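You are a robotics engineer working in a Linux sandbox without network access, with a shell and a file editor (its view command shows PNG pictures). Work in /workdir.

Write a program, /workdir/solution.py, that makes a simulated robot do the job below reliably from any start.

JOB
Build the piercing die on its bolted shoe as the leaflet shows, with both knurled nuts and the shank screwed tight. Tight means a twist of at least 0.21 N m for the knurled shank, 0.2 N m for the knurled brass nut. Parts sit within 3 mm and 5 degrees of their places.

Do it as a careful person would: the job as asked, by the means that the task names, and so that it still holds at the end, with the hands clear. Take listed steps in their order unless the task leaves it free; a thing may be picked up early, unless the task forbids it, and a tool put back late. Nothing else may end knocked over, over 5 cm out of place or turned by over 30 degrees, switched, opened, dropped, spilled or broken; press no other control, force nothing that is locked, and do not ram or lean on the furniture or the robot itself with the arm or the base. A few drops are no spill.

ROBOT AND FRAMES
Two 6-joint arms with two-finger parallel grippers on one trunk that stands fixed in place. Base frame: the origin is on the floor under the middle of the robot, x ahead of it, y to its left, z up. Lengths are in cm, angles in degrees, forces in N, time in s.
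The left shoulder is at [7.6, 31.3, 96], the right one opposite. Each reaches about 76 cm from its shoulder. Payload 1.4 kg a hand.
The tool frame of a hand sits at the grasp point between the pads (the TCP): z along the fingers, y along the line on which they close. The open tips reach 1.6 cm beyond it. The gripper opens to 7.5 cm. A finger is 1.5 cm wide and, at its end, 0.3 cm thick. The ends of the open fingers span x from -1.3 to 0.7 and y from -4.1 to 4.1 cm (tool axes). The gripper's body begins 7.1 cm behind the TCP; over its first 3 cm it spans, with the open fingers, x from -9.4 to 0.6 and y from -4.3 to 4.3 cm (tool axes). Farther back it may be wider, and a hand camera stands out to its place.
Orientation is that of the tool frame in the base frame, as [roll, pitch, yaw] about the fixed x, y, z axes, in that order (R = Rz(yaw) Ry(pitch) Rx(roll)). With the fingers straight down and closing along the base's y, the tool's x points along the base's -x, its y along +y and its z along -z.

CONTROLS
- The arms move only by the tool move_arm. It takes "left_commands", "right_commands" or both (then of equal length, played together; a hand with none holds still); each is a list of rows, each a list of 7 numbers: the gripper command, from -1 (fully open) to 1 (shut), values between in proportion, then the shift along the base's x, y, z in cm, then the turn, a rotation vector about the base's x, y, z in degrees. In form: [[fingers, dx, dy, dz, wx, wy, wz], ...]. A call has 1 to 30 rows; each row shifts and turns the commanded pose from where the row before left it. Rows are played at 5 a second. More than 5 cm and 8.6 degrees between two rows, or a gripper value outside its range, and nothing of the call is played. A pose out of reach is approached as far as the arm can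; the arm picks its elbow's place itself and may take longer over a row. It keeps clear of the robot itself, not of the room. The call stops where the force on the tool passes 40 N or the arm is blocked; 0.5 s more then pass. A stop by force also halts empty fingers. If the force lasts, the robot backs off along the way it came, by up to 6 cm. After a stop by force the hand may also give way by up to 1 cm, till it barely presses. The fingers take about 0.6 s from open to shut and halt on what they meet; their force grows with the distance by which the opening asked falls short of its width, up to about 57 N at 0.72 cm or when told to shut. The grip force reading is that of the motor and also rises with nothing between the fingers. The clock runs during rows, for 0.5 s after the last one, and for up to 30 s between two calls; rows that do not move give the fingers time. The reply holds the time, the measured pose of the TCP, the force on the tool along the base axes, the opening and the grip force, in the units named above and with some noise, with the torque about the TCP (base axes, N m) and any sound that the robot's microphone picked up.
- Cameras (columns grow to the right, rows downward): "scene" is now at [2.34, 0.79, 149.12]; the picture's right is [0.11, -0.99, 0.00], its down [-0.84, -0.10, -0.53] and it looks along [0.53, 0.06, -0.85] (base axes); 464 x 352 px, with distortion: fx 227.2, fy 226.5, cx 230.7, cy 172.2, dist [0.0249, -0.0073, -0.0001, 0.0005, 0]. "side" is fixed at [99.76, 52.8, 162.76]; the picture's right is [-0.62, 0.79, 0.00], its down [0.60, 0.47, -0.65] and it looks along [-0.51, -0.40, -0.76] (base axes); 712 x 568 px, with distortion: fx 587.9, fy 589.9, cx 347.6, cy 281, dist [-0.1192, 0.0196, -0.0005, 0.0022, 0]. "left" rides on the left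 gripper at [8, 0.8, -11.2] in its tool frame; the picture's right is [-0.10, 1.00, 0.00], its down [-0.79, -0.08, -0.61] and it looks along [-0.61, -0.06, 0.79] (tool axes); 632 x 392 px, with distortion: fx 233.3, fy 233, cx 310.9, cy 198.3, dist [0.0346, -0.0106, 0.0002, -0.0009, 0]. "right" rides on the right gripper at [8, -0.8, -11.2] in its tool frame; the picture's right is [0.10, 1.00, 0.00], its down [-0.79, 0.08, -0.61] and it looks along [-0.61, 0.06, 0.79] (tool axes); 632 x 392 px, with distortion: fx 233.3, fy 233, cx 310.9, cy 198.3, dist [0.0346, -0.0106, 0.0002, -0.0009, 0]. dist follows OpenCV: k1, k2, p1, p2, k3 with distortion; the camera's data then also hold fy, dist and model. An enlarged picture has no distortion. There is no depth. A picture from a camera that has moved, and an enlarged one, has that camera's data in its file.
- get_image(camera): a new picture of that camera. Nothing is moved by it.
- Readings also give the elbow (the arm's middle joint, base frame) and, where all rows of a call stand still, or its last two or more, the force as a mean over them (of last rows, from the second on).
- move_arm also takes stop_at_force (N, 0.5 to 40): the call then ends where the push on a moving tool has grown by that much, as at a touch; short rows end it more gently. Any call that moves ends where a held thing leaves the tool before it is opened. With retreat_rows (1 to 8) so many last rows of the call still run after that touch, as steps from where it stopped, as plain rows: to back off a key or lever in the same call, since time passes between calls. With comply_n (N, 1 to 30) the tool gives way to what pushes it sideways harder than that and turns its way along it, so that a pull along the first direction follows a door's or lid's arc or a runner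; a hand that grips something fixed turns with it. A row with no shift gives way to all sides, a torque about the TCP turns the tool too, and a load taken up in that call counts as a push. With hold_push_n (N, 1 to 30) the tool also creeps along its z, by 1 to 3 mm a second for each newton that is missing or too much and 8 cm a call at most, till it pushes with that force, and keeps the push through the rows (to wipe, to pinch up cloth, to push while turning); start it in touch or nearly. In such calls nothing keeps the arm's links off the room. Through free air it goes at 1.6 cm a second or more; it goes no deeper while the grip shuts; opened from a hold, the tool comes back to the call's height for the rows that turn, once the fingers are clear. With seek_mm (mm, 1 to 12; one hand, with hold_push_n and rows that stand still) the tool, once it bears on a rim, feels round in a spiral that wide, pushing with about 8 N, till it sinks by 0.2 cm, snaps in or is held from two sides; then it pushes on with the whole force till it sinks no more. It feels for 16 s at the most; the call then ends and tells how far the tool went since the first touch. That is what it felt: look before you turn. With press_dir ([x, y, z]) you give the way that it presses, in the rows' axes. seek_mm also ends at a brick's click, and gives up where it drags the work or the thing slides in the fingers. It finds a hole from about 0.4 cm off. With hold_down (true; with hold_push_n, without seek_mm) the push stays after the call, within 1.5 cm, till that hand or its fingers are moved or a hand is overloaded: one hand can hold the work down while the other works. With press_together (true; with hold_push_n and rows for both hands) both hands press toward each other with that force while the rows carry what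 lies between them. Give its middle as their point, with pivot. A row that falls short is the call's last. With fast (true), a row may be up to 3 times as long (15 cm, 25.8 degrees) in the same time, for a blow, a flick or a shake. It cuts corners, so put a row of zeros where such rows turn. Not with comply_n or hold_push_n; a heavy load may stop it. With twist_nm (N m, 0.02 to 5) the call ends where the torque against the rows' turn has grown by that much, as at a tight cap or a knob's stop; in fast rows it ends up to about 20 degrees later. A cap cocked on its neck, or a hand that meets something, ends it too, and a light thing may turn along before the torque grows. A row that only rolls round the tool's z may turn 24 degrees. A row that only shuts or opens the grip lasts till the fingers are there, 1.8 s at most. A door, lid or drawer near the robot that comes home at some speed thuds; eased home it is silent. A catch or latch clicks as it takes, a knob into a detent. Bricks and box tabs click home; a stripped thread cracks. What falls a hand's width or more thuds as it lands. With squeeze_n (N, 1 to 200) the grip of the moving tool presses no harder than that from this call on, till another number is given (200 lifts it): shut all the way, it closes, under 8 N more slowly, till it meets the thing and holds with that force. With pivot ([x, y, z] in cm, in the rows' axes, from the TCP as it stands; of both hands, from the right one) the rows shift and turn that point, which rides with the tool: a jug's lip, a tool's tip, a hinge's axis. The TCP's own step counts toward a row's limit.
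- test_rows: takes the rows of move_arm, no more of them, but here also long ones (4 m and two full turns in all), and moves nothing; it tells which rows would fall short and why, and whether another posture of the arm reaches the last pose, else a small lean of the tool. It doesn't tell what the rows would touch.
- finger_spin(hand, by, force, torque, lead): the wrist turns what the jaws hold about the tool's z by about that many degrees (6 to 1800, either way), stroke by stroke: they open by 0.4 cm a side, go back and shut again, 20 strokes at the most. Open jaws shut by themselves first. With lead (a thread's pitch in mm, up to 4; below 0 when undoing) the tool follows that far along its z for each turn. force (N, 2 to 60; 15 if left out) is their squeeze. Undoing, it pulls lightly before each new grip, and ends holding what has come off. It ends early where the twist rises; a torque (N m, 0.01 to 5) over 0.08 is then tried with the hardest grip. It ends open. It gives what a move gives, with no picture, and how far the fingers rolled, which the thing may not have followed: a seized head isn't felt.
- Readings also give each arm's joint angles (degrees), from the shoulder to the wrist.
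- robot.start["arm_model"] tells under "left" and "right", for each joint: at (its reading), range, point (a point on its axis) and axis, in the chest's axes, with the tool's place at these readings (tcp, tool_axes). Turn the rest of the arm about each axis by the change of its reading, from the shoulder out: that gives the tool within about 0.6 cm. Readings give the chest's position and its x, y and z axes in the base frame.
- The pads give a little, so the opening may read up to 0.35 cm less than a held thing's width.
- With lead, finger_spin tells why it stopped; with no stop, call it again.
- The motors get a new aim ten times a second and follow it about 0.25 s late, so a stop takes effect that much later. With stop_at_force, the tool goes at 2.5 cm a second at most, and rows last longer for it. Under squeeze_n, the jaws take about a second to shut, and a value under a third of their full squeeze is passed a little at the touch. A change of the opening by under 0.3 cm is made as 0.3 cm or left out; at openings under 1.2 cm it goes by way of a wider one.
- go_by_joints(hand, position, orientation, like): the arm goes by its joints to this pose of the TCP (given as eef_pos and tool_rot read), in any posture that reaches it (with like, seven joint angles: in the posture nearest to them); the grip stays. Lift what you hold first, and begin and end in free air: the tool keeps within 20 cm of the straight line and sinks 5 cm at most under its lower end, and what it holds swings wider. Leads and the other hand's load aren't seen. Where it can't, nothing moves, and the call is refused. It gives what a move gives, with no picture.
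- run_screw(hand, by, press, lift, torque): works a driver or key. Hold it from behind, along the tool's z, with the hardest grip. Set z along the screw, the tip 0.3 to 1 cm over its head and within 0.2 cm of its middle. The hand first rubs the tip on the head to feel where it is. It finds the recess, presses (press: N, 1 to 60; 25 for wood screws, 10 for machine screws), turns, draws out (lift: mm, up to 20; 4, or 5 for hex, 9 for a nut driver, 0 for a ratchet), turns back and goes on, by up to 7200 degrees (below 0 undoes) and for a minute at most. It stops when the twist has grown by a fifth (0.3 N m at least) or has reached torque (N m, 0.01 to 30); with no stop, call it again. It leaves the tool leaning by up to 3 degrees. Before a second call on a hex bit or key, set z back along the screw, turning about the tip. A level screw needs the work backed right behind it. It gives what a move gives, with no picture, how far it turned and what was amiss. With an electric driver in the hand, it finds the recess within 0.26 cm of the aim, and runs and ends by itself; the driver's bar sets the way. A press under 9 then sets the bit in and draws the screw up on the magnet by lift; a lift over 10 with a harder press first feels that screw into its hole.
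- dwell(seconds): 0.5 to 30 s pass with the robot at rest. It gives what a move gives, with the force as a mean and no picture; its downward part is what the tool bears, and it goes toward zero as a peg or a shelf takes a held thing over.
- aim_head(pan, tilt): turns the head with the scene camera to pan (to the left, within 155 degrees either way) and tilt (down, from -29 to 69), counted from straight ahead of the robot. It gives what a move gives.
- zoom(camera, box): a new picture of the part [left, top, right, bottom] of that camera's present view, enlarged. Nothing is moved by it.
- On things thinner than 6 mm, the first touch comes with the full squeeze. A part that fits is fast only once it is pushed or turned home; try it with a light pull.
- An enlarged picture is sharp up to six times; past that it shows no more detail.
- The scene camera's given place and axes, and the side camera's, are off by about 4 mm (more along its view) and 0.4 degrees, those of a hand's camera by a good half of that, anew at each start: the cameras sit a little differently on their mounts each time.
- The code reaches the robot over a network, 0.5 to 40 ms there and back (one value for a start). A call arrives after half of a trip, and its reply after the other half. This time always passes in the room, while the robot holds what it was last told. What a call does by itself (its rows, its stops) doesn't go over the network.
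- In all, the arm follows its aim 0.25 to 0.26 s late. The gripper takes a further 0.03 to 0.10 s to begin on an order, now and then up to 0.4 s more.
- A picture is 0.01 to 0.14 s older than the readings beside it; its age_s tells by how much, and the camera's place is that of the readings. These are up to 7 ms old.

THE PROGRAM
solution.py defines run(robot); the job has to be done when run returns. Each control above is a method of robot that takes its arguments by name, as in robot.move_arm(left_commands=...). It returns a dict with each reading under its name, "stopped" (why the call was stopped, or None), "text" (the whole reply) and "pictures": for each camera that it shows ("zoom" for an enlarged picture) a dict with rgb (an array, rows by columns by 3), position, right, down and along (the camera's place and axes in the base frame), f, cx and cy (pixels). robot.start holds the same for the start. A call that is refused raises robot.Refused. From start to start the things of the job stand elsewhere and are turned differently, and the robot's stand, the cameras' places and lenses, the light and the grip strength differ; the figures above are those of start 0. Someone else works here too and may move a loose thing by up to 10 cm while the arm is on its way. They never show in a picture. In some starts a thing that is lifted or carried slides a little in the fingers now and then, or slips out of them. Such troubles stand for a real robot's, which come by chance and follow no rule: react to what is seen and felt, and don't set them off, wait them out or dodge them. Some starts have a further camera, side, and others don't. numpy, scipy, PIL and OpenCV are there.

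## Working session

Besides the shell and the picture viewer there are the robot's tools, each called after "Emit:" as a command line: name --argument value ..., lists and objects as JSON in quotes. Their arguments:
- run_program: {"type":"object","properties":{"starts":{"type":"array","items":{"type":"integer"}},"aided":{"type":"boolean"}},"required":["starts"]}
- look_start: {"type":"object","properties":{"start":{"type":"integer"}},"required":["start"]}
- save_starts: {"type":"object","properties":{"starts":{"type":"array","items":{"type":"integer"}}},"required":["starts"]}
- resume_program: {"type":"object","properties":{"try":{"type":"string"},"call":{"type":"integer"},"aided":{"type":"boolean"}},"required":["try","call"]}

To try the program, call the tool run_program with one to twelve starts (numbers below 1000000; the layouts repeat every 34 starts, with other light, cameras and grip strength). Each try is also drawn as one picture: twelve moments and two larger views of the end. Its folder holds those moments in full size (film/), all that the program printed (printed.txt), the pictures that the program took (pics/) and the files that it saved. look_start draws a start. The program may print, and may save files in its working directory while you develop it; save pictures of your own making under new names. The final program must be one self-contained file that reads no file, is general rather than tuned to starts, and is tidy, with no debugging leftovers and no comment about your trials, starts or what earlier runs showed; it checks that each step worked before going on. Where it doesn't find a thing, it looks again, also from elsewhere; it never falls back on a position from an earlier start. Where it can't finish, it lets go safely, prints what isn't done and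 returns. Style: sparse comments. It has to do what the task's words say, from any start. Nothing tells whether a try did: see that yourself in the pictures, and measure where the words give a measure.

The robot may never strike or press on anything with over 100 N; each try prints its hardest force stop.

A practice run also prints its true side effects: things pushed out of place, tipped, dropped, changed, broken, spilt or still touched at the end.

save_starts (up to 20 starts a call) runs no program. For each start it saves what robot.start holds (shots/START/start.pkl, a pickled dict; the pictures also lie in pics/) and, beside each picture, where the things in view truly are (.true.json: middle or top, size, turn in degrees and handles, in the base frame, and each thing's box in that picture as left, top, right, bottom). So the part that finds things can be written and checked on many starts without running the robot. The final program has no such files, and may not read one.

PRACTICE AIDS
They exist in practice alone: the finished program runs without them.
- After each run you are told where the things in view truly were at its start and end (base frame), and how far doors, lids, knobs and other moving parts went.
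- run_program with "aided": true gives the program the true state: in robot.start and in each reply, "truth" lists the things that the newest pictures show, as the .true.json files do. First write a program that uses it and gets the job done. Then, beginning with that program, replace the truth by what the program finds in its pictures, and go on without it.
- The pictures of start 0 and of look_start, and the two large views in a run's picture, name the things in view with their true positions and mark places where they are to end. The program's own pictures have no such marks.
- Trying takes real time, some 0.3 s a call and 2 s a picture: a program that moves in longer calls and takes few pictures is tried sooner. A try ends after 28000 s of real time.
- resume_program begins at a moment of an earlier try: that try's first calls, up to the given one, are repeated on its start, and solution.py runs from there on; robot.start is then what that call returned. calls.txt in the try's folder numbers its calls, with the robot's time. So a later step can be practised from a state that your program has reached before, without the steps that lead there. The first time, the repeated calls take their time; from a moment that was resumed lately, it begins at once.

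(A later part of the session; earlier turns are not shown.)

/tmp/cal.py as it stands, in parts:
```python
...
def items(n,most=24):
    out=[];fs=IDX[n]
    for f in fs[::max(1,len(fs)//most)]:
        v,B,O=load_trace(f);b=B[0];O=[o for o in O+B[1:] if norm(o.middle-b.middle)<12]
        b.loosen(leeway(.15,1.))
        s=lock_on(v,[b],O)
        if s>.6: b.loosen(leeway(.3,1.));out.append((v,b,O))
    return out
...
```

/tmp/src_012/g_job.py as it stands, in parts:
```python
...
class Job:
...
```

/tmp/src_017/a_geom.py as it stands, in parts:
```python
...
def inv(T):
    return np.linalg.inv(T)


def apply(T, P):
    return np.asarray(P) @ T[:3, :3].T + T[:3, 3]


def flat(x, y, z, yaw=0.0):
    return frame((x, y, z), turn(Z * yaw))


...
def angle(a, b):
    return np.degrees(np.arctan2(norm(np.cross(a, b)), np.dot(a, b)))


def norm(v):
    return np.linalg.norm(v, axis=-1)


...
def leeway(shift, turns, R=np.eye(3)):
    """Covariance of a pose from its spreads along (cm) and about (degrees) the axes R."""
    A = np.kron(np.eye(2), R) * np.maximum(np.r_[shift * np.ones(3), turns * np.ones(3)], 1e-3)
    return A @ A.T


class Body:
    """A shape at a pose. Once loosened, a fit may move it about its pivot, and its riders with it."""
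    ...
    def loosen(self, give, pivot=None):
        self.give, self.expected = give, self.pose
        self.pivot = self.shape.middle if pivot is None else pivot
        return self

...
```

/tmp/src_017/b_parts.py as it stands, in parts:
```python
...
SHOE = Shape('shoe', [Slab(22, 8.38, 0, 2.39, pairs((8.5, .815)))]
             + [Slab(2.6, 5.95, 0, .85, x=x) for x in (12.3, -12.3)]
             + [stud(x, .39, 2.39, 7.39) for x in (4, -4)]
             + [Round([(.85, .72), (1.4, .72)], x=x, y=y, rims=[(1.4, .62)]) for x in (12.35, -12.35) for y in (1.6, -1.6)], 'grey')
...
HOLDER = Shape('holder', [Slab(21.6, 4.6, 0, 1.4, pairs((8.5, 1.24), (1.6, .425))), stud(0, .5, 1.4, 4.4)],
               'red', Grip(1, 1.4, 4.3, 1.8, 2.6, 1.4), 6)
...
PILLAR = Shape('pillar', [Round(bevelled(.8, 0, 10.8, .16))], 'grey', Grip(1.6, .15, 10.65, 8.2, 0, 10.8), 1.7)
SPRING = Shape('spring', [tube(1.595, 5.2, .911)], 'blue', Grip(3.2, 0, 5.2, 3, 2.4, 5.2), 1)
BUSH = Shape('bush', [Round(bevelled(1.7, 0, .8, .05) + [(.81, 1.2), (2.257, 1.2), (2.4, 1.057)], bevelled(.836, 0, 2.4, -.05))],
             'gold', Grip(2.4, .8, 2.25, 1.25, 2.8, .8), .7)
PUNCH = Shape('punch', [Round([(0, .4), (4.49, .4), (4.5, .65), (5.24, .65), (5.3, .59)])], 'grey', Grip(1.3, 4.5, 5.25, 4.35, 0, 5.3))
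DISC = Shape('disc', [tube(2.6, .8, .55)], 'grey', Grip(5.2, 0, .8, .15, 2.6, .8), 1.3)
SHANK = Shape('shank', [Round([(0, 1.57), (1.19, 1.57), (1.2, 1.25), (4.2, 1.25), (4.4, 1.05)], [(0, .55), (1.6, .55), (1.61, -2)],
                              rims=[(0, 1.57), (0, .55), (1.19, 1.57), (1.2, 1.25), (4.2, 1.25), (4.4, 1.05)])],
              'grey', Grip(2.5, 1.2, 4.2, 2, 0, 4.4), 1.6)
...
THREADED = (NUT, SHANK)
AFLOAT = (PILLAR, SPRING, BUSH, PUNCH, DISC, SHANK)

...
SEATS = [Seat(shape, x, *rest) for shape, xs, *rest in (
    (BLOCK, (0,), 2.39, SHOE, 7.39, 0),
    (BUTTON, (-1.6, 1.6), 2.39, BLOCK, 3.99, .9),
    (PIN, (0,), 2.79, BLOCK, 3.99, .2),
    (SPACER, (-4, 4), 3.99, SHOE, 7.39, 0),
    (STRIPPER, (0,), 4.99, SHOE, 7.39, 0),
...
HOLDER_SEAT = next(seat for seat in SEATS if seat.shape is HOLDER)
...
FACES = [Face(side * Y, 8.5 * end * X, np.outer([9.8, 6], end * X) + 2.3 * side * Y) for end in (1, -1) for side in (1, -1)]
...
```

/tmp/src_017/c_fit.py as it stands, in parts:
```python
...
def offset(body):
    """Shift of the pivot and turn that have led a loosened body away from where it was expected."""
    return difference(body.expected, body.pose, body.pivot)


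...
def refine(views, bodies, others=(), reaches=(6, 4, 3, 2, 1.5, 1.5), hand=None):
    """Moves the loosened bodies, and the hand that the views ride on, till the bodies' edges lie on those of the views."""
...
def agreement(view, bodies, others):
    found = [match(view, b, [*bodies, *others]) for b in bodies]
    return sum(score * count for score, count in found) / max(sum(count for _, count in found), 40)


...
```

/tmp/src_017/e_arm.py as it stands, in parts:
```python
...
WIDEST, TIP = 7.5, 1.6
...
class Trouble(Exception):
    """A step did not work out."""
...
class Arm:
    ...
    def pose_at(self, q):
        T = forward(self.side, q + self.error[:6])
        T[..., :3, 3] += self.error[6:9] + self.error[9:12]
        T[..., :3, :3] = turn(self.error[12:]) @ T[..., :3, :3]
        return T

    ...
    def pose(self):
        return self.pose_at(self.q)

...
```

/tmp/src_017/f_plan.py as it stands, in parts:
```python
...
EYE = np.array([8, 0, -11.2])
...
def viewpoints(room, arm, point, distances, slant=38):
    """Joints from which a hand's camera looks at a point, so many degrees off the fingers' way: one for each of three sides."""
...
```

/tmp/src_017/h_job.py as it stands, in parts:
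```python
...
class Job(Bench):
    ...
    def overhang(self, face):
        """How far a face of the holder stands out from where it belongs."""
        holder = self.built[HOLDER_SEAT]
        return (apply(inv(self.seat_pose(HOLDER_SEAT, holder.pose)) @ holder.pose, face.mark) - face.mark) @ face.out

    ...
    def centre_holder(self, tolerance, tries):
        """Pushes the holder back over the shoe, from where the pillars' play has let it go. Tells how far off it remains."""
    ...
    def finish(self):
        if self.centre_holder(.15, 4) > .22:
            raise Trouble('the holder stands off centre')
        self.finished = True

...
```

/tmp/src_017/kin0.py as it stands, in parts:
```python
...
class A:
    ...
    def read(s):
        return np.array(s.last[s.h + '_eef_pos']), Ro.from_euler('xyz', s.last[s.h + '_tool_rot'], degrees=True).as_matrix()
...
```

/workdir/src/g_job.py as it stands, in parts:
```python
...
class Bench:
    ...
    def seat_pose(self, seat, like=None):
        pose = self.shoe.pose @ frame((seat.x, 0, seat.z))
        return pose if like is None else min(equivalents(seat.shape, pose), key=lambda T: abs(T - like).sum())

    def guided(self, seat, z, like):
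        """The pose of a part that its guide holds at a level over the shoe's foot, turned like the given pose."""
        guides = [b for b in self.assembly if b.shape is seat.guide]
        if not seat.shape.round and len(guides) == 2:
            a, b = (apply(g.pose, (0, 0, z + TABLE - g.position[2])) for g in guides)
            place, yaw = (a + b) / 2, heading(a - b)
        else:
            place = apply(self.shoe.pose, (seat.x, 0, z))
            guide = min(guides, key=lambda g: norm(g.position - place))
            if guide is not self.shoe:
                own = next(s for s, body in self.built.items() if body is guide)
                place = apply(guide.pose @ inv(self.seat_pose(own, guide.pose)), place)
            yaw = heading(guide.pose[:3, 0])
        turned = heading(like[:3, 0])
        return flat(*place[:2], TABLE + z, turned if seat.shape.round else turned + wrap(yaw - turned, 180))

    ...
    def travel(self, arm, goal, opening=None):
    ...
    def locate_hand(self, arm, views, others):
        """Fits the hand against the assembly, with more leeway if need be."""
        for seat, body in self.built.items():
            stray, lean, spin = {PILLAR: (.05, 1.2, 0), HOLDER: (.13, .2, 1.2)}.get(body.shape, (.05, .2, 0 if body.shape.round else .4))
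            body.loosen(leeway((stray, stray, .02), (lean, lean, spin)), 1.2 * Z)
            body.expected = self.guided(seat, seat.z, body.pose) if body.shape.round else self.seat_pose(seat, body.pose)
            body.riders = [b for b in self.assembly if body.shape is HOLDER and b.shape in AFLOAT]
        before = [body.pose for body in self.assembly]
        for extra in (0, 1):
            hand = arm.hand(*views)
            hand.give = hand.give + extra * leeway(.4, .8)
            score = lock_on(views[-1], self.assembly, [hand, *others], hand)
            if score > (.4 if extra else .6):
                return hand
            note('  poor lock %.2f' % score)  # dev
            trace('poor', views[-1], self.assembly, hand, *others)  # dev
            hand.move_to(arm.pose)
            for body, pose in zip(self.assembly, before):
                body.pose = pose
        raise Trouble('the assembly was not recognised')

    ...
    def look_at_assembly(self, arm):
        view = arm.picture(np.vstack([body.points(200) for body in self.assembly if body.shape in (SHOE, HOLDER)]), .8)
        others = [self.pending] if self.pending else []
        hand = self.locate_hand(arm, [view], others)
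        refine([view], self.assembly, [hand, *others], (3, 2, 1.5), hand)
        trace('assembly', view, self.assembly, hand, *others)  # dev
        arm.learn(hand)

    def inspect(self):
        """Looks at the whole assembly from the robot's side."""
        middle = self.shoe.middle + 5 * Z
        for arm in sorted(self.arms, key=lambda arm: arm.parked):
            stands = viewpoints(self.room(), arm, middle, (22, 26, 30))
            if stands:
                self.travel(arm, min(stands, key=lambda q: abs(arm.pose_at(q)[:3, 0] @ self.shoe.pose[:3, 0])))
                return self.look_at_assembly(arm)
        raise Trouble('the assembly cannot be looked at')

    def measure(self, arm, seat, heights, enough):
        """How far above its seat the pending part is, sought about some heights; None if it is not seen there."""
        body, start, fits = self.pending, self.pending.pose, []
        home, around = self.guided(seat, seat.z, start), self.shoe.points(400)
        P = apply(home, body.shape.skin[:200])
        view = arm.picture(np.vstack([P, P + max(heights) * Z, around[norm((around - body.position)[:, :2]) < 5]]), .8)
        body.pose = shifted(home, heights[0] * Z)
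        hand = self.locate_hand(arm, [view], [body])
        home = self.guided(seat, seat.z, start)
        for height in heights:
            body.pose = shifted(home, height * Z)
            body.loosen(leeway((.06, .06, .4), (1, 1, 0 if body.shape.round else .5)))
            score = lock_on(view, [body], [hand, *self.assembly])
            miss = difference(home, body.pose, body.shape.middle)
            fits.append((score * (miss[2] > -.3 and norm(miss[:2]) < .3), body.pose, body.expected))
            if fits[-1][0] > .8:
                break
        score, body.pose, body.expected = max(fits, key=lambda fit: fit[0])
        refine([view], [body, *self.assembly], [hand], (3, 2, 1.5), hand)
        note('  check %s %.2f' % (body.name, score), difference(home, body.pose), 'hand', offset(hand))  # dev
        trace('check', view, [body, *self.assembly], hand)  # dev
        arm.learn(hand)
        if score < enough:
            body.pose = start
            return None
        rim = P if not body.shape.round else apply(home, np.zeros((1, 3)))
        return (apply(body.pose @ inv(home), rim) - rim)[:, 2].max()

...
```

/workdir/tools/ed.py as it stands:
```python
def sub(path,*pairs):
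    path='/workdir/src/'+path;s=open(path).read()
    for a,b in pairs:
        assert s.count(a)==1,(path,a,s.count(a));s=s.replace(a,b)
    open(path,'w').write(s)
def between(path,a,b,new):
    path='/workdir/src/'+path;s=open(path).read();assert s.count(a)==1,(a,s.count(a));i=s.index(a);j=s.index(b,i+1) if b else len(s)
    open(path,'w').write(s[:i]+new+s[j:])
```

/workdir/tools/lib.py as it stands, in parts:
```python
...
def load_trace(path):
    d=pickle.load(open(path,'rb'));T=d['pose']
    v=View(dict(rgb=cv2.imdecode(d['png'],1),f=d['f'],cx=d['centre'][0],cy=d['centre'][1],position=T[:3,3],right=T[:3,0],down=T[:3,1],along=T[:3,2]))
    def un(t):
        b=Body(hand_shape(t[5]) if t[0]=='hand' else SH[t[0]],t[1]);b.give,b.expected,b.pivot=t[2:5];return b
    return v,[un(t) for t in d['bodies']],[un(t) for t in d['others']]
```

View /workdir/runs/017_start17/film.png

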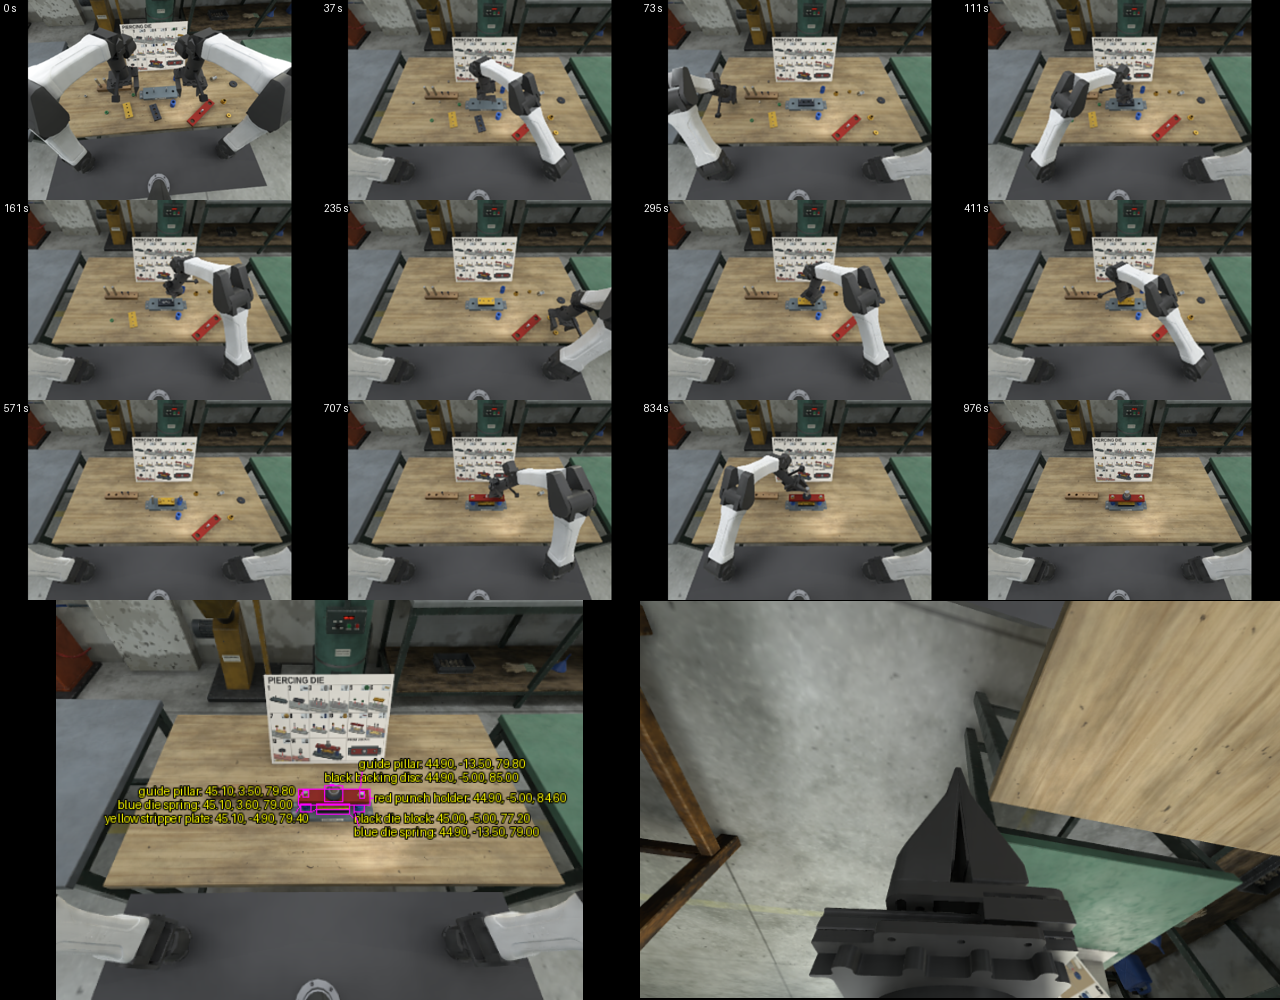

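```bash
cd /workdir; cat > /tmp/e1.py <<'EOF'
exec(open('/workdir/tools/ed.py').read())
sub('src/b_parts.py', ("AFLOAT = (PILLAR, SPRING, BUSH, PUNCH, DISC, SHANK)", "AFLOAT = (PILLAR, BUSH, PUNCH, DISC, SHANK)"))
sub('src/g_job.py',
("""        guides = [b for b in self.assembly if b.shape is seat.guide]
""", """        afloat = seat.shape in AFLOAT and HOLDER_SEAT in self.built
        guides = [b for b in self.assembly if b.shape is (HOLDER if afloat else seat.guide)]
"""),
("""            stray, lean, spin = {PILLAR: (.05, 1.2, 0), HOLDER: (.13, .2, 1.2)}.get(body.shape, (.05, .2, 0 if body.shape.round else .4))
            body.loosen(leeway((stray, stray, .02), (lean, lean, spin)), 1.2 * Z)
            body.expected = self.guided(seat, seat.z, body.pose) if body.shape.round else self.seat_pose(seat, body.pose)
            body.riders = [b for b in self.assembly if body.shape is HOLDER and b.shape in AFLOAT]
""", """            shape, afloat = body.shape, body.shape in AFLOAT and HOLDER_SEAT in self.built
            stray, lean, spin = {PILLAR: (.05, .2 if afloat else 1.2, 0), SPRING: (.1, 1.2, 0), HOLDER: (.18, .2, 1.5)}.get(
                shape, (.05, .2, 0 if shape.round else .4))
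            body.loosen(leeway((stray, stray, .02), (lean, lean, spin)), 1.2 * Z)
            body.expected = self.guided(seat, seat.z, body.pose) if shape.round and shape is not SPRING else self.seat_pose(seat, body.pose)
            body.pose = body.expected if afloat else body.pose
            body.riders = [b for b in self.assembly if shape is HOLDER and b.shape in AFLOAT]
"""))
EOF
python3 /tmp/e1.py
cat > /tmp/h3.py <<'EOF'
exec(open('/workdir/tools/lib.py').read())
np.set_printoptions(precision=2,suppress=True,linewidth=200)
def note(*a): pass
class FA:
    def __init__(s,h,v): s.h=h; s.pose=h.expected; s.give=h.give; s.mount=inv(h.pose)@v.pose
    def hand(s,*views):
        return Body(s.h.shape,s.pose,list(views)).loosen(s.give,np.zeros(3))
for run in sys.argv[1:]:
    b=None
    for f in sorted(glob.glob('/workdir/runs/%s/tr/*_assembly*.pkl'%run)):
        v,bodies,others=load_trace(f)
        old=bodies
        if b is None or len(bodies)!=len(b.assembly):
            b=Job.__new__(Job);b.shoe=Body(SHOE,bodies[0].pose);b.built={s:Body(x.shape,x.pose) for s,x in zip(SEATS,bodies[1:])};b.pending=None
            for s,x in b.built.items():
                if x.shape in AFLOAT or x.shape in (HOLDER,SPRING): x.pose=b.seat_pose(s,x.pose)
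        o=Job.__new__(Job);o.shoe=old[0];o.built=dict(zip(SEATS,old[1:]))
        arm=FA(others[0],v); v.pose=arm.pose@arm.mount
        try: hand=b.locate_hand(arm,[v],others[1:])
        except Trouble as t: print(t); continue
        refine([v],b.assembly,[hand,*others[1:]],(3,2,1.5),hand)
        h=b.built[HOLDER_SEAT]
        sl=angle(h.position-v.eye,-Z)
        print(run,f.split('/')[-1][:4],'old',np.array([o.overhang(x) for x in FACES[::2]]),'new',np.array([b.overhang(x) for x in FACES[::2]]),'sd',np.sqrt(np.diag(h.spread))[[0,1,5]],'agree %.2f slant %.0f dist %.0f'%(agreement(v,b.assembly,[hand]),sl,norm(h.position-v.eye)),'bush',*[offset(x)[:2] for x in b.assembly if x.shape is BUSH])
EOF
python3 /tmp/h3.py 017_start17 017_start18 017_start15
```

```text
017_start17 0641 old [-0.31  0.3  -0.06] new [-0.32  0.27 -0.05] sd [0.03 0.03 0.13] agree 0.85 slant 38 dist 26 bush [0. 0.] [-0.04  0.06]
017_start17 0643 old [-0.29  0.32 -0.04] new [-0.28  0.32 -0.05] sd [0.03 0.03 0.12] agree 0.80 slant 42 dist 20 bush [ 0.02 -0.01] [-0.07  0.01]
017_start17 0646 old [-0.28  0.31 -0.01] new [-0.28  0.32 -0.01] sd [0.03 0.03 0.11] agree 0.80 slant 48 dist 18 bush [-0.02 -0.02] [0.01 0.  ]
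017_start17 0648 old [-0.25  0.3  -0.01] new [-0.25  0.3  -0.  ] sd [0.03 0.03 0.11] agree 0.78 slant 49 dist 18 bush [-0.01 -0.  ] [ 0.05 -0.  ]
017_start17 0650 old [-0.17  0.29 -0.01] new [-0.16  0.29 -0.01] sd [0.03 0.03 0.11] agree 0.76 slant 49 dist 18 bush [-0.01  0.  ] [0.08 0.01]
017_start17 0652 old [-0.1   0.28 -0.02] new [-0.1   0.28 -0.01] sd [0.03 0.03 0.11] agree 0.76 slant 49 dist 18 bush [-0.01 -0.  ] [0.04 0.02]
017_start17 0654 old [0.08 0.26 0.  ] new [0.08 0.27 0.  ] sd [0.03 0.03 0.12] agree 0.75 slant 49 dist 18 bush [-0.01 -0.  ] [0.   0.01]
017_start17 0658 old [-0.13  0.14 -0.  ] new [-0.13  0.17 -0.01] sd [0.03 0.03 0.13] agree 0.85 slant 38 dist 26 bush [-0.06 -0.02] [0.02 0.  ]
017_start18 0672 old [-0.28  0.38 -0.04] new [-0.32  0.36 -0.04] sd [0.03 0.03 0.13] agree 0.82 slant 38 dist 26 bush [ 0.04 -0.04] [0. 0.]
017_start18 0674 old [-0.32  0.36 -0.06] new [-0.33  0.34 -0.04] sd [0.03 0.03 0.09] agree 0.82 slant 48 dist 20 bush [ 0.04 -0.01] [-0.07 -0.01]
017_start18 0677 old [-0.32  0.32 -0.06] new [-0.35  0.31 -0.06] sd [0.02 0.02 0.11] agree 0.83 slant 56 dist 18 bush [-0.02 -0.  ] [ 0.05 -0.01]
017_start18 0679 old [-0.34  0.3  -0.05] new [-0.37  0.31 -0.04] sd [0.02 0.02 0.11] agree 0.81 slant 56 dist 18 bush [-0.04 -0.  ] [ 0.04 -0.01]
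017_start18 0681 old [-0.3   0.22 -0.07] new [-0.3   0.22 -0.07] sd [0.02 0.02 0.1 ] agree 0.78 slant 56 dist 18 bush [-0.07 -0.01] [-0.02  0.02]
017_start18 0683 old [-0.27  0.13 -0.07] new [-0.27  0.13 -0.06] sd [0.02 0.02 0.1 ] agree 0.78 slant 56 dist 18 bush [-0.  0.] [0.06 0.03]
017_start18 0685 old [-0.2  -0.06 -0.06] new [-0.21 -0.06 -0.05] sd [0.02 0.02 0.11] agree 0.79 slant 56 dist 18 bush [-0.    0.01] [0.05 0.02]
017_start18 0689 old [-0.18  0.05 -0.03] new [-0.19  0.05 -0.03] sd [0.03 0.03 0.13] agree 0.83 slant 38 dist 26 bush [ 0.   -0.02] [0.04 0.03]
017_start18 0692 old [-0.19 -0.03 -0.06] new [-0.18 -0.02 -0.06] sd [0.04 0.03 0.13] agree 0.84 slant 46 dist 22 bush [-0.03  0.  ] [-0. -0.]
017_start18 0695 old [-0.18 -0.   -0.05] new [-0.17 -0.   -0.06] sd [0.03 0.03 0.12] agree 0.84 slant 52 dist 20 bush [-0.03 -0.01] [0.02 0.  ]
017_start18 0697 old [-0.19 -0.02 -0.05] new [-0.17 -0.   -0.05] sd [0.03 0.03 0.12] agree 0.83 slant 51 dist 20 bush [-0.03  0.  ] [0.01 0.01]
017_start18 0699 old [-0.13 -0.01 -0.05] new [-0.13  0.   -0.05] sd [0.03 0.03 0.11] agree 0.83 slant 52 dist 20 bush [-0.04 -0.01] [0.01 0.01]
017_start18 0701 old [ 0.14 -0.02 -0.06] new [ 0.14 -0.02 -0.05] sd [0.03 0.03 0.11] agree 0.83 slant 52 dist 20 bush [-0.05 -0.02] [0.01 0.01]
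017_start18 0705 old [ 0.    0.07 -0.05] new [ 0.02  0.07 -0.05] sd [0.03 0.03 0.26] agree 0.82 slant 68 dist 22 bush [0.05 0.02] [0.   0.02]
017_start15 0811 old [-0.34  0.35  0.06] new [-0.33  0.34  0.06] sd [0.03 0.03 0.13] agree 0.80 slant 37 dist 26 bush [0. 0.] [-0.05 -0.01]
017_start15 0813 old [-0.39  0.36  0.08] new [-0.33  0.35  0.15] sd [0.03 0.04 0.14] agree 0.79 slant 43 dist 22 bush [-0.03  0.  ] [-0.06  0.04]
017_start15 0816 old [-0.41  0.42  0.07] new [-0.4   0.42  0.07] sd [0.03 0.03 0.16] agree 0.78 slant 49 dist 19 bush [-0.  0.] [-0.01  0.  ]
017_start15 0818 old [-0.41  0.43  0.08] new [-0.4  0.4  0.1] sd [0.02 0.03 0.15] agree 0.76 slant 48 dist 19 bush [-0.  0.] [ 0.01 -0.  ]
017_start15 0820 old [-0.33  0.31  0.1 ] new [-0.34  0.32  0.1 ] sd [0.02 0.03 0.14] agree 0.73 slant 47 dist 19 bush [-0.  0.] [-0.  0.]
017_start15 0822 old [-0.35  0.08  0.08] new [-0.34  0.07  0.09] sd [0.02 0.03 0.15] agree 0.75 slant 47 dist 19 bush [0.   0.01] [0. 0.]
017_start15 0824 old [-0.38  0.04  0.08] new [-0.32  0.    0.09] sd [0.02 0.03 0.14] agree 0.74 slant 46 dist 19 bush [-0.    0.01] [-0.  0.]
017_start15 0828 old [-0.38 -0.04  0.05] new [-0.38 -0.04  0.07] sd [0.03 0.03 0.14] agree 0.77 slant 38 dist 26 bush [0.01 0.02] [0.03 0.02]
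017_start15 0830 old [-0.33 -0.01  0.05] new [-0.32 -0.01  0.06] sd [0.03 0.03 0.12] agree 0.77 slant 42 dist 20 bush [-0.02  0.01] [0.02 0.04]
017_start15 0833 old [-0.27  0.02  0.08] new [-0.27  0.03  0.08] sd [0.03 0.03 0.12] agree 0.80 slant 49 dist 18 bush [-0.02 -0.01] [0.05 0.01]
017_start15 0835 old [-0.19  0.03  0.07] new [-0.19  0.04  0.08] sd [0.03 0.03 0.12] agree 0.79 slant 49 dist 18 bush [-0.02 -0.01] [0.08 0.  ]
017_start15 0837 old [-0.    0.03  0.07] new [-0.    0.03  0.07] sd [0.03 0.03 0.12] agree 0.76 slant 49 dist 18 bush [-0.04 -0.01] [0.1  0.02]
017_start15 0841 old [-0.08  0.03  0.08] new [-0.08 -0.03  0.1 ] sd [0.03 0.03 0.14] agree 0.83 slant 38 dist 26 bush [-0.06 -0.01] [0.05 0.02]Traceback (most recent call last):
  File "/tmp/e1.py", line 2, in <module>
    sub('src/b_parts.py', ("AFLOAT = (PILLAR, SPRING, BUSH, PUNCH, DISC, SHANK)", "AFLOAT = (PILLAR, BUSH, PUNCH, DISC, SHANK)"))
    ~~~^^^^^^^^^^^^^^^^^^^^^^^^^^^^^^^^^^^^^^^^^^^^^^^^^^^^^^^^^^^^^^^^^^^^^^^^^^^^^^^^^^^^^^^^^^^^^^^^^^^^^^^^^^^^^^^^^^^^^^^^^^
  File "<string>", line 2, in sub
FileNotFoundError: [Errno 2] No such file or directory: '/workdir/src/src/b_parts.py'
```

```bash
cd /workdir; cat tools/ed.py; sed -i "s#'src/#'#" /tmp/e1.py; python3 /tmp/e1.py; python3 /tmp/h3.py 017_start17 017_start18 017_start15 017_start16 | cut -c1-170
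```

```text
def sub(path,*pairs):
    path='/workdir/src/'+path;s=open(path).read()
    for a,b in pairs:
        assert s.count(a)==1,(path,a,s.count(a));s=s.replace(a,b)
    open(path,'w').write(s)
def between(path,a,b,new):
    path='/workdir/src/'+path;s=open(path).read();assert s.count(a)==1,(a,s.count(a));i=s.index(a);j=s.index(b,i+1) if b else len(s)
    open(path,'w').write(s[:i]+new+s[j:])
017_start17 0641 old [-0.31  0.3  -0.06] new [-0.32  0.3  -0.05] sd [0.03 0.03 0.13] agree 0.85 slant 38 dist 26 bush [0. 0.] [-0.04  0.06]
017_start17 0643 old [-0.29  0.32 -0.04] new [-0.27  0.34 -0.03] sd [0.03 0.03 0.12] agree 0.80 slant 42 dist 20 bush [ 0.02 -0.02] [-0.04  0.03]
017_start17 0646 old [-0.28  0.31 -0.01] new [-0.25  0.32 -0.02] sd [0.03 0.03 0.11] agree 0.81 slant 48 dist 18 bush [ 0.   -0.01] [-0.05  0.04]
017_start17 0648 old [-0.25  0.3  -0.01] new [-0.22  0.31 -0.02] sd [0.03 0.03 0.11] agree 0.79 slant 49 dist 18 bush [ 0.01 -0.02] [-0.01  0.03]
017_start17 0650 old [-0.17  0.29 -0.01] new [-0.16  0.3  -0.01] sd [0.03 0.03 0.11] agree 0.78 slant 49 dist 18 bush [ 0.01 -0.02] [0.03 0.03]
017_start17 0652 old [-0.1   0.28 -0.02] new [-0.09  0.29 -0.01] sd [0.03 0.03 0.11] agree 0.79 slant 49 dist 18 bush [ 0.01 -0.02] [0.03 0.03]
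017_start17 0654 old [0.08 0.26 0.  ] new [0.09 0.27 0.01] sd [0.03 0.03 0.12] agree 0.78 slant 49 dist 18 bush [ 0.01 -0.01] [0.02 0.04]
017_start17 0658 old [-0.13  0.14 -0.  ] new [-0.12  0.19 -0.02] sd [0.03 0.03 0.14] agree 0.89 slant 38 dist 26 bush [-0.04 -0.05] [0.03 0.05]
017_start18 0672 old [-0.28  0.38 -0.04] new [-0.33  0.37 -0.05] sd [0.03 0.03 0.14] agree 0.83 slant 38 dist 26 bush [-0.08  0.01] [0. 0.]
017_start18 0674 old [-0.32  0.36 -0.06] new [-0.33  0.3  -0.04] sd [0.03 0.03 0.09] agree 0.84 slant 48 dist 20 bush [ 0.03 -0.02] [-0.07 -0.02]
017_start18 0677 old [-0.32  0.32 -0.06] new [-0.33  0.27 -0.04] sd [0.02 0.02 0.1 ] agree 0.84 slant 56 dist 18 bush [ 0.02 -0.01] [-0.02 -0.03]
017_start18 0679 old [-0.34  0.3  -0.05] new [-0.33  0.27 -0.03] sd [0.02 0.02 0.1 ] agree 0.83 slant 56 dist 18 bush [ 0.02 -0.01] [-0.01 -0.03]
017_start18 0681 old [-0.3   0.22 -0.07] new [-0.3   0.19 -0.02] sd [0.02 0.03 0.1 ] agree 0.83 slant 56 dist 18 bush [ 0.01 -0.01] [ 0.05 -0.  ]
017_start18 0683 old [-0.27  0.13 -0.07] new [-0.28  0.12 -0.02] sd [0.02 0.03 0.1 ] agree 0.82 slant 56 dist 18 bush [-0.   -0.01] [ 0.06 -0.  ]
017_start18 0685 old [-0.2  -0.06 -0.06] new [-0.22 -0.08 -0.05] sd [0.02 0.02 0.1 ] agree 0.81 slant 56 dist 18 bush [-0.02 -0.  ] [-0.07  0.05]
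017_start18 0689 old [-0.18  0.05 -0.03] new [-0.21  0.05 -0.03] sd [0.03 0.03 0.14] agree 0.86 slant 38 dist 26 bush [-0.03 -0.03] [0.05 0.  ]
017_start18 0692 old [-0.19 -0.03 -0.06] new [-0.15  0.   -0.06] sd [0.04 0.04 0.12] agree 0.84 slant 46 dist 22 bush [-0.05 -0.03] [0.01 0.  ]
017_start18 0695 old [-0.18 -0.   -0.05] new [-0.16  0.01 -0.06] sd [0.03 0.03 0.12] agree 0.84 slant 52 dist 20 bush [-0.05 -0.02] [0.02 0.  ]
017_start18 0697 old [-0.19 -0.02 -0.05] new [-0.16  0.01 -0.05] sd [0.03 0.03 0.11] agree 0.81 slant 51 dist 20 bush [-0.06 -0.02] [0.02 0.  ]
017_start18 0699 old [-0.13 -0.01 -0.05] new [-0.09  0.04 -0.05] sd [0.03 0.03 0.11] agree 0.84 slant 52 dist 20 bush [-0.05 -0.02] [0.02 0.  ]
017_start18 0701 old [ 0.14 -0.02 -0.06] new [ 0.15 -0.01 -0.05] sd [0.03 0.03 0.11] agree 0.85 slant 52 dist 20 bush [-0.05 -0.03] [0.02 0.  ]
017_start18 0705 old [ 0.    0.07 -0.05] new [ 0.11  0.04 -0.01] sd [0.04 0.03 0.3 ] agree 0.83 slant 68 dist 22 bush [ 0.   -0.03] [0.02 0.  ]
017_start15 0811 old [-0.34  0.35  0.06] new [-0.32  0.36  0.07] sd [0.03 0.03 0.14] agree 0.82 slant 37 dist 26 bush [0. 0.] [-0.05 -0.02]
017_start15 0813 old [-0.39  0.36  0.08] new [-0.34  0.38  0.12] sd [0.03 0.04 0.14] agree 0.81 slant 43 dist 22 bush [-0.03  0.03] [-0.06 -0.01]
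017_start15 0816 old [-0.41  0.42  0.07] new [-0.34  0.36  0.14] sd [0.03 0.03 0.15] agree 0.79 slant 49 dist 19 bush [-0.04  0.01] [-0.03  0.  ]
017_start15 0818 old [-0.41  0.43  0.08] new [-0.34  0.34  0.13] sd [0.03 0.03 0.15] agree 0.77 slant 48 dist 19 bush [-0.    0.01] [-0.05 -0.01]
017_start15 0820 old [-0.33  0.31  0.1 ] new [-0.33  0.31  0.13] sd [0.02 0.03 0.14] agree 0.77 slant 47 dist 19 bush [-0.    0.01] [-0.01 -0.  ]
017_start15 0822 old [-0.35  0.08  0.08] new [-0.31 -0.01  0.12] sd [0.02 0.03 0.14] agree 0.77 slant 47 dist 19 bush [-0. -0.] [-0.01 -0.  ]
017_start15 0824 old [-0.38  0.04  0.08] new [-0.32 -0.02  0.11] sd [0.02 0.03 0.14] agree 0.76 slant 46 dist 19 bush [-0.01 -0.01] [-0.01 -0.01]
017_start15 0828 old [-0.38 -0.04  0.05] new [-0.3  -0.04  0.06] sd [0.03 0.03 0.15] agree 0.87 slant 38 dist 26 bush [0.01 0.04] [-0.04 -0.02]
017_start15 0830 old [-0.33 -0.01  0.05] new [-0.31 -0.01  0.03] sd [0.03 0.04 0.11] agree 0.81 slant 42 dist 20 bush [-0.03 -0.01] [-0.05 -0.02]
017_start15 0833 old [-0.27  0.02  0.08] new [-0.25  0.    0.07] sd [0.03 0.03 0.12] agree 0.80 slant 49 dist 18 bush [-0.01 -0.  ] [-0.05 -0.02]
017_start15 0835 old [-0.19  0.03  0.07] new [-0.17  0.02  0.08] sd [0.03 0.03 0.11] agree 0.80 slant 49 dist 18 bush [0. 0.] [ 0.   -0.02]
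017_start15 0837 old [-0.    0.03  0.07] new [-0.05 -0.01  0.07] sd [0.03 0.03 0.12] agree 0.77 slant 49 dist 18 bush [-0.01 -0.01] [ 0.06 -0.01]
017_start15 0841 old [-0.08  0.03  0.08] new [-0.07 -0.01  0.07] sd [0.03 0.03 0.15] agree 0.84 slant 38 dist 26 bush [-0.08 -0.04] [-0.08  0.04]
017_start16 0554 old [ 0.12  0.04 -0.28] new [ 0.13  0.05 -0.25] sd [0.03 0.03 0.24] agree 0.84 slant 67 dist 22 bush [0.02 0.02] [0.   0.03]
017_start16 0557 old [ 0.15  0.03 -0.21] new [ 0.14  0.05 -0.2 ] sd [0.03 0.04 0.13] agree 0.77 slant 56 dist 24 bush [0.02 0.01] [0.01 0.02]
017_start16 0560 old [ 0.13  0.02 -0.29] new [ 0.12  0.03 -0.21] sd [0.03 0.04 0.13] agree 0.76 slant 61 dist 22 bush [0.02 0.01] [0.01 0.02]
017_start16 0562 old [ 0.15  0.01 -0.26] new [ 0.13  0.03 -0.19] sd [0.03 0.04 0.13] agree 0.75 slant 61 dist 22 bush [0.02 0.01] [0.02 0.01]
017_start16 0564 old [ 0.15 -0.   -0.29] new [ 0.15  0.02 -0.13] sd [0.03 0.04 0.14] agree 0.74 slant 61 dist 22 bush [ 0.   -0.01] [ 0.02 -0.01]
017_start16 0566 old [ 0.13  0.01 -0.21] new [0.13 0.01 0.06] sd [0.03 0.04 0.14] agree 0.75 slant 60 dist 22 bush [0. 0.] [ 0.02 -0.01]
017_start16 0568 old [ 0.13 -0.   -0.21] new [0.12 0.   0.07] sd [0.03 0.04 0.14] agree 0.75 slant 60 dist 22 bush [0.   0.01] [ 0.02 -0.  ]
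017_start16 0570 old [ 0.11 -0.02 -0.18] new [ 0.11 -0.01  0.07] sd [0.03 0.04 0.14] agree 0.75 slant 60 dist 21 bush [0. 0.] [ 0.02 -0.  ]
017_start16 0572 old [ 0.11 -0.01 -0.17] new [ 0.12 -0.01  0.1 ] sd [0.03 0.04 0.14] agree 0.75 slant 60 dist 21 bush [-0.  0.] [0.02 0.  ]
017_start16 0574 old [ 0.1  -0.02 -0.13] new [ 0.11 -0.02  0.12] sd [0.03 0.04 0.14] agree 0.75 slant 60 dist 21 bush [0. 0.] [0.02 0.  ]
017_start16 0576 old [ 0.1  -0.    0.01] new [0.11 0.01 0.26] sd [0.03 0.04 0.14] agree 0.76 slant 60 dist 21 bush [ 0.01 -0.03] [ 0.03 -0.01]
017_start16 0580 old [ 0.1  -0.01 -0.01] new [0.11 0.02 0.27] sd [0.03 0.03 0.15] agree 0.82 slant 38 dist 22 bush [ 0.01 -0.04] [ 0.04 -0.02]
017_start16 0582 old [ 0.11 -0.01  0.04] new [0.1  0.   0.26] sd [0.03 0.03 0.15] agree 0.82 slant 41 dist 22 bush [ 0.01 -0.04] [ 0.04 -0.01]
017_start16 0585 old [ 0.08 -0.02  0.05] new [0.09 0.   0.27] sd [0.03 0.03 0.15] agree 0.83 slant 47 dist 19 bush [ 0.   -0.04] [-0. -0.]
017_start16 0587 old [0.08 0.01 0.2 ] new [ 0.1  -0.    0.27] sd [0.03 0.03 0.15] agree 0.82 slant 46 dist 19 bush [ 0.   -0.03] [ 0.01 -0.01]
017_start16 0589 old [0.05 0.02 0.21] new [0.08 0.01 0.25] sd [0.03 0.03 0.15] agree 0.83 slant 46 dist 19 bush [ 0.   -0.03] [ 0.01 -0.  ]
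017_start16 0591 old [ 0.05 -0.    0.26] new [0.   0.   0.26] sd [0.03 0.03 0.15] agree 0.84 slant 45 dist 19 bush [ 0.   -0.03] [-0.01  0.02]
017_start16 0593 old [0.02 0.01 0.26] new [-0.01  0.03  0.25] sd [0.03 0.03 0.15] agree 0.83 slant 45 dist 18 bush [ 0.   -0.03] [-0.02  0.01]
017_start16 0597 old [0.06 0.01 0.31] new [0.02 0.03 0.26] sd [0.03 0.03 0.15] agree 0.83 slant 37 dist 22 bush [-0.   -0.04] [-0.01 -0.02]
017_start16 0634 old [0.01 0.01 0.15] new [0.   0.02 0.26] sd [0.04 0.03 0.24] agree 0.84 slant 67 dist 22 bush [ 0.   -0.03] [-0.03  0.01]
017_start16 0636 old [-0.    0.07  0.18] new [-0.01  0.05  0.22] sd [0.03 0.04 0.14] agree 0.84 slant 56 dist 24 bush [ 0.01 -0.01] [-0.03 -0.01]
017_start16 0639 old [-0.01  0.06  0.2 ] new [-0.02  0.07  0.18] sd [0.03 0.04 0.13] agree 0.82 slant 63 dist 23 bush [ 0.02 -0.01] [-0.05 -0.  ]
017_start16 0641 old [-0.    0.04  0.22] new [-0.02  0.05  0.19] sd [0.03 0.04 0.13] agree 0.83 slant 63 dist 22 bush [ 0.02 -0.01] [-0.05  0.  ]
017_start16 0643 old [0.02 0.04 0.22] new [0.01 0.05 0.15] sd [0.03 0.04 0.13] agree 0.82 slant 63 dist 22 bush [ 0.02 -0.  ] [-0.04  0.01]
017_start16 0645 old [0.04 0.04 0.19] new [0.02 0.05 0.04] sd [0.03 0.04 0.13] agree 0.82 slant 63 dist 22 bush [ 0.02 -0.01] [-0.04  0.01]
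017_start16 0647 old [0.   0.   0.11] new [ 0.    0.05 -0.07] sd [0.03 0.04 0.13] agree 0.82 slant 62 dist 22 bush [ 0.02 -0.01] [-0.05  0.  ]
017_start16 0649 old [-0.01  0.01  0.05] new [-0.01  0.06 -0.09] sd [0.03 0.04 0.13] agree 0.82 slant 62 dist 22 bush [ 0.03 -0.01] [-0.05 -0.  ]
017_start16 0653 old [ 0.03 -0.02  0.1 ] new [ 0.01  0.06 -0.07] sd [0.04 0.03 0.29] agree 0.83 slant 67 dist 22 bush [ 0.03 -0.01] [-0.03  0.02]
017_start16 0655 old [0.   0.02 0.06] new [ 0.01  0.06 -0.11] sd [0.03 0.04 0.14] agree 0.82 slant 56 dist 25 bush [ 0.02 -0.01] [-0.03  0.  ]
017_start16 0658 old [-0.02  0.03  0.01] new [-0.02  0.07 -0.12] sd [0.03 0.05 0.14] agree 0.82 slant 63 dist 23 bush [ 0.02 -0.01] [-0.04 -0.  ]
017_start16 0662 old [ 0.02 -0.    0.06] new [-0.01  0.05 -0.07] sd [0.04 0.03 0.3 ] agree 0.83 slant 68 dist 22 bush [ 0.02 -0.01] [-0.03  0.02]
017_start16 0761 old [-0.31  0.25 -0.18] new [-0.31  0.28 -0.16] sd [0.03 0.03 0.14] agree 0.79 slant 37 dist 27 bush [0. 0.] [-0.03  0.06]
017_start16 0763 old [-0.31  0.31 -0.16] new [-0.29  0.31 -0.15] sd [0.03 0.04 0.11] agree 0.77 slant 42 dist 20 bush [0.01 0.01] [-0.04  0.04]
017_start16 0766 old [-0.3   0.26 -0.13] new [-0.24  0.27 -0.13] sd [0.03 0.04 0.13] agree 0.77 slant 48 dist 18 bush [ 0.03 -0.  ] [-0.02  0.04]
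017_start16 0768 old [-0.25  0.26 -0.12] new [-0.2   0.28 -0.11] sd [0.03 0.03 0.12] agree 0.76 slant 48 dist 18 bush [ 0.02 -0.  ] [0.02 0.03]
017_start16 0770 old [-0.2   0.26 -0.12] new [-0.19  0.26 -0.1 ] sd [0.03 0.03 0.12] agree 0.75 slant 48 dist 18 bush [ 0.03 -0.  ] [0.04 0.02]
017_start16 0772 old [-0.03  0.23 -0.12] new [-0.03  0.24 -0.07] sd [0.03 0.03 0.12] agree 0.74 slant 48 dist 18 bush [ 0.01 -0.01] [0.04 0.01]
017_start16 0776 old [-0.07  0.29 -0.14] new [-0.03  0.25 -0.06] sd [0.03 0.03 0.15] agree 0.81 slant 37 dist 27 bush [ 0.01 -0.02] [ 0.03 -0.  ]
017_start16 0778 old [-0.1   0.28 -0.09] new [-0.05  0.27 -0.06] sd [0.03 0.03 0.17] agree 0.77 slant 51 dist 22 bush [ 0.01 -0.01] [0.01 0.02]
017_start16 0781 old [-0.12  0.32 -0.09] new [-0.04  0.25 -0.06] sd [0.03 0.03 0.19] agree 0.77 slant 57 dist 20 bush [-0.01 -0.02] [0.01 0.01]
017_start16 0783 old [-0.14  0.3  -0.07] new [-0.06  0.25 -0.07] sd [0.03 0.03 0.18] agree 0.78 slant 57 dist 20 bush [-0.01 -0.02] [0.01 0.01]
017_start16 0785 old [-0.15  0.33 -0.08] new [-0.06  0.22 -0.07] sd [0.03 0.03 0.18] agree 0.77 slant 56 dist 20 bush [-0.03 -0.01] [0.01 0.01]
017_start16 0787 old [-0.16  0.04 -0.07] new [-0.06 -0.07 -0.05] sd [0.03 0.03 0.18] agree 0.77 slant 56 dist 20 bush [-0.04 -0.01] [-0.01  0.01]
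017_start16 0791 old [-0.05 -0.11 -0.13] new [-0.01 -0.09 -0.07] sd [0.03 0.03 0.15] agree 0.82 slant 38 dist 26 bush [-0.05 -0.03] [ 0.03 -0.  ]
```

```bash
cd /workdir; cat > /tmp/e2.py <<'EOF'
exec(open('/workdir/tools/ed.py').read())
between('g_job.py', "    def inspect(self):", "    def measure(", '''    def inspect(self):
        """Looks at the whole assembly, from the robot's side and as steeply as an arm can."""
        middle, room = self.shoe.middle + 5 * Z, self.room()

        def drawback(stand):
            arm, pose = stand[0], stand[0].pose_at(stand[1])
            return angle(middle - apply(pose, EYE), -Z) + 30 * abs(pose[:3, 0] @ self.shoe.pose[:3, 0]) + 12 * arm.parked

        stands = [(arm, joints) for arm in self.arms for far in (23, 26, 29) for joints in viewpoints(room, arm, middle, [far])]
        if not stands:
            raise Trouble('the assembly cannot be looked at')
        arm, joints = min(stands, key=drawback)
        self.travel(arm, joints, WIDEST)
        self.look_at_assembly(arm)

''')
sub('h_job.py', ("if self.centre_holder(.15, 4) > .22:", "if self.centre_holder(.13, 5) > .2:"))
EOF
python3 /tmp/e2.py
cat > /tmp/i1.py <<'EOF'
exec(open('/workdir/tools/lib.py').read())
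np.set_printoptions(precision=1,suppress=True,linewidth=200)
class A(Arm):
    def __init__(s,side): s.side=side;s.error=np.zeros(15);s.home=s.q=np.array([82.*side,0,100,80,0,0]);s.name=side
for x in (44,47,50,53,55):
  for y in (-10,0,10):
    b=Job.__new__(Job);b.shoe=Body(SHOE,flat(x,y,74,90));b.built={};b.pending=None;b.fixtures=[];b.loose=[];b.favour=np.zeros(3)
    b.built={s:Body(s.shape,b.seat_pose(s)) for s in SEATS};b.arms=[A(1),A(-1)]
    def tr(arm,q,o):
        T=arm.pose_at(q);m=b.shoe.middle+5*Z
        print(x,y,arm.side,'slant %.0f far %.0f'%(angle(m-apply(T,EYE),-Z),norm(m-apply(T,EYE))),'x',T[:3,0],'tcp',T[:3,3],'q',q)
    b.travel=tr;b.look_at_assembly=lambda a:0
    b.inspect()
EOF
python3 /tmp/i1.py; python3 - <<'EOF'
import glob,re
for f in sorted(glob.glob('/workdir/runs/01[3-7]_start*/log.txt')):
    pass
EOF
```

```text
44 -10 -1 slant 28 far 23 x [-0.9  0.5  0.2] tcp [39.7 -7.8 90.6] q [ 25.3  42.9  64.9  78.3   7.9 -52.1]
44 0 1 slant 38 far 26 x [-1.  -0.3  0. ] tcp [36.3 -2.3 92. ] q [-41.9  47.   52.3  80.8  -0.   58.6]
44 10 1 slant 28 far 23 x [-0.9 -0.5  0.2] tcp [39.7  7.8 90.6] q [-25.3  42.9  64.9  78.3  -7.9  52.1]
47 -10 -1 slant 38 far 26 x [-0.9 -0.4  0. ] tcp [ 39.8 -13.5  92. ] q [26.  34.2 73.6 72.1 -0.   0. ]
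47 0 1 slant 48 far 29 x [-0.9 -0.3 -0.2] tcp [35.9 -3.8 92.5] q [-46.8  42.9  57.1  75.8   9.1  65.3]
47 10 1 slant 38 far 26 x [-0.9  0.4  0. ] tcp [39.8 13.5 92. ] q [-26.   34.2  73.6  72.1  -0.   -0. ]
50 -10 -1 slant 38 far 26 x [-0.9 -0.4  0. ] tcp [ 42.7 -13.3  92. ] q [24.4 41.5 61.7 76.8 -0.   0. ]
50 0 1 slant 48 far 26 x [-0.9 -0.3 -0.2] tcp [41.1 -3.4 90.5] q [-42.   54.6  40.7  80.    8.9  62.4]
50 10 1 slant 38 far 23 x [-0.9  0.4 -0. ] tcp [44.4 12.5 89.6] q [-24.4  47.1  57.3  75.5  -0.   -0. ]
53 -10 -1 slant 48 far 26 x [-0.9 -0.4 -0.2] tcp [ 44.3 -13.7  90.5] q [23.1 33.8 76.9 59.3  0.  -0. ]
53 0 1 slant 48 far 26 x [-0.8  0.5 -0.2] tcp [45.   5.1 90.5] q [-32.6  46.7  55.3  68.    0.    0. ]
53 10 1 slant 48 far 26 x [-0.9  0.4 -0.2] tcp [44.3 13.7 90.5] q [-23.1  33.8  76.9  59.3  -0.    0. ]
55 -10 -1 slant 48 far 23 x [-0.9 -0.4 -0.2] tcp [ 48.3 -12.7  88.4] q [22.2 45.  62.9 62.1  0.   0. ]
55 0 1 slant 48 far 26 x [-0.8  0.5 -0.2] tcp [46.9  5.  90.5] q [-31.5  52.9  44.1  73.    0.    0. ]
55 10 1 slant 48 far 23 x [-0.9  0.4 -0.2] tcp [48.3 12.7 88.4] q [-22.2  45.   62.9  62.1  -0.   -0. ]
```

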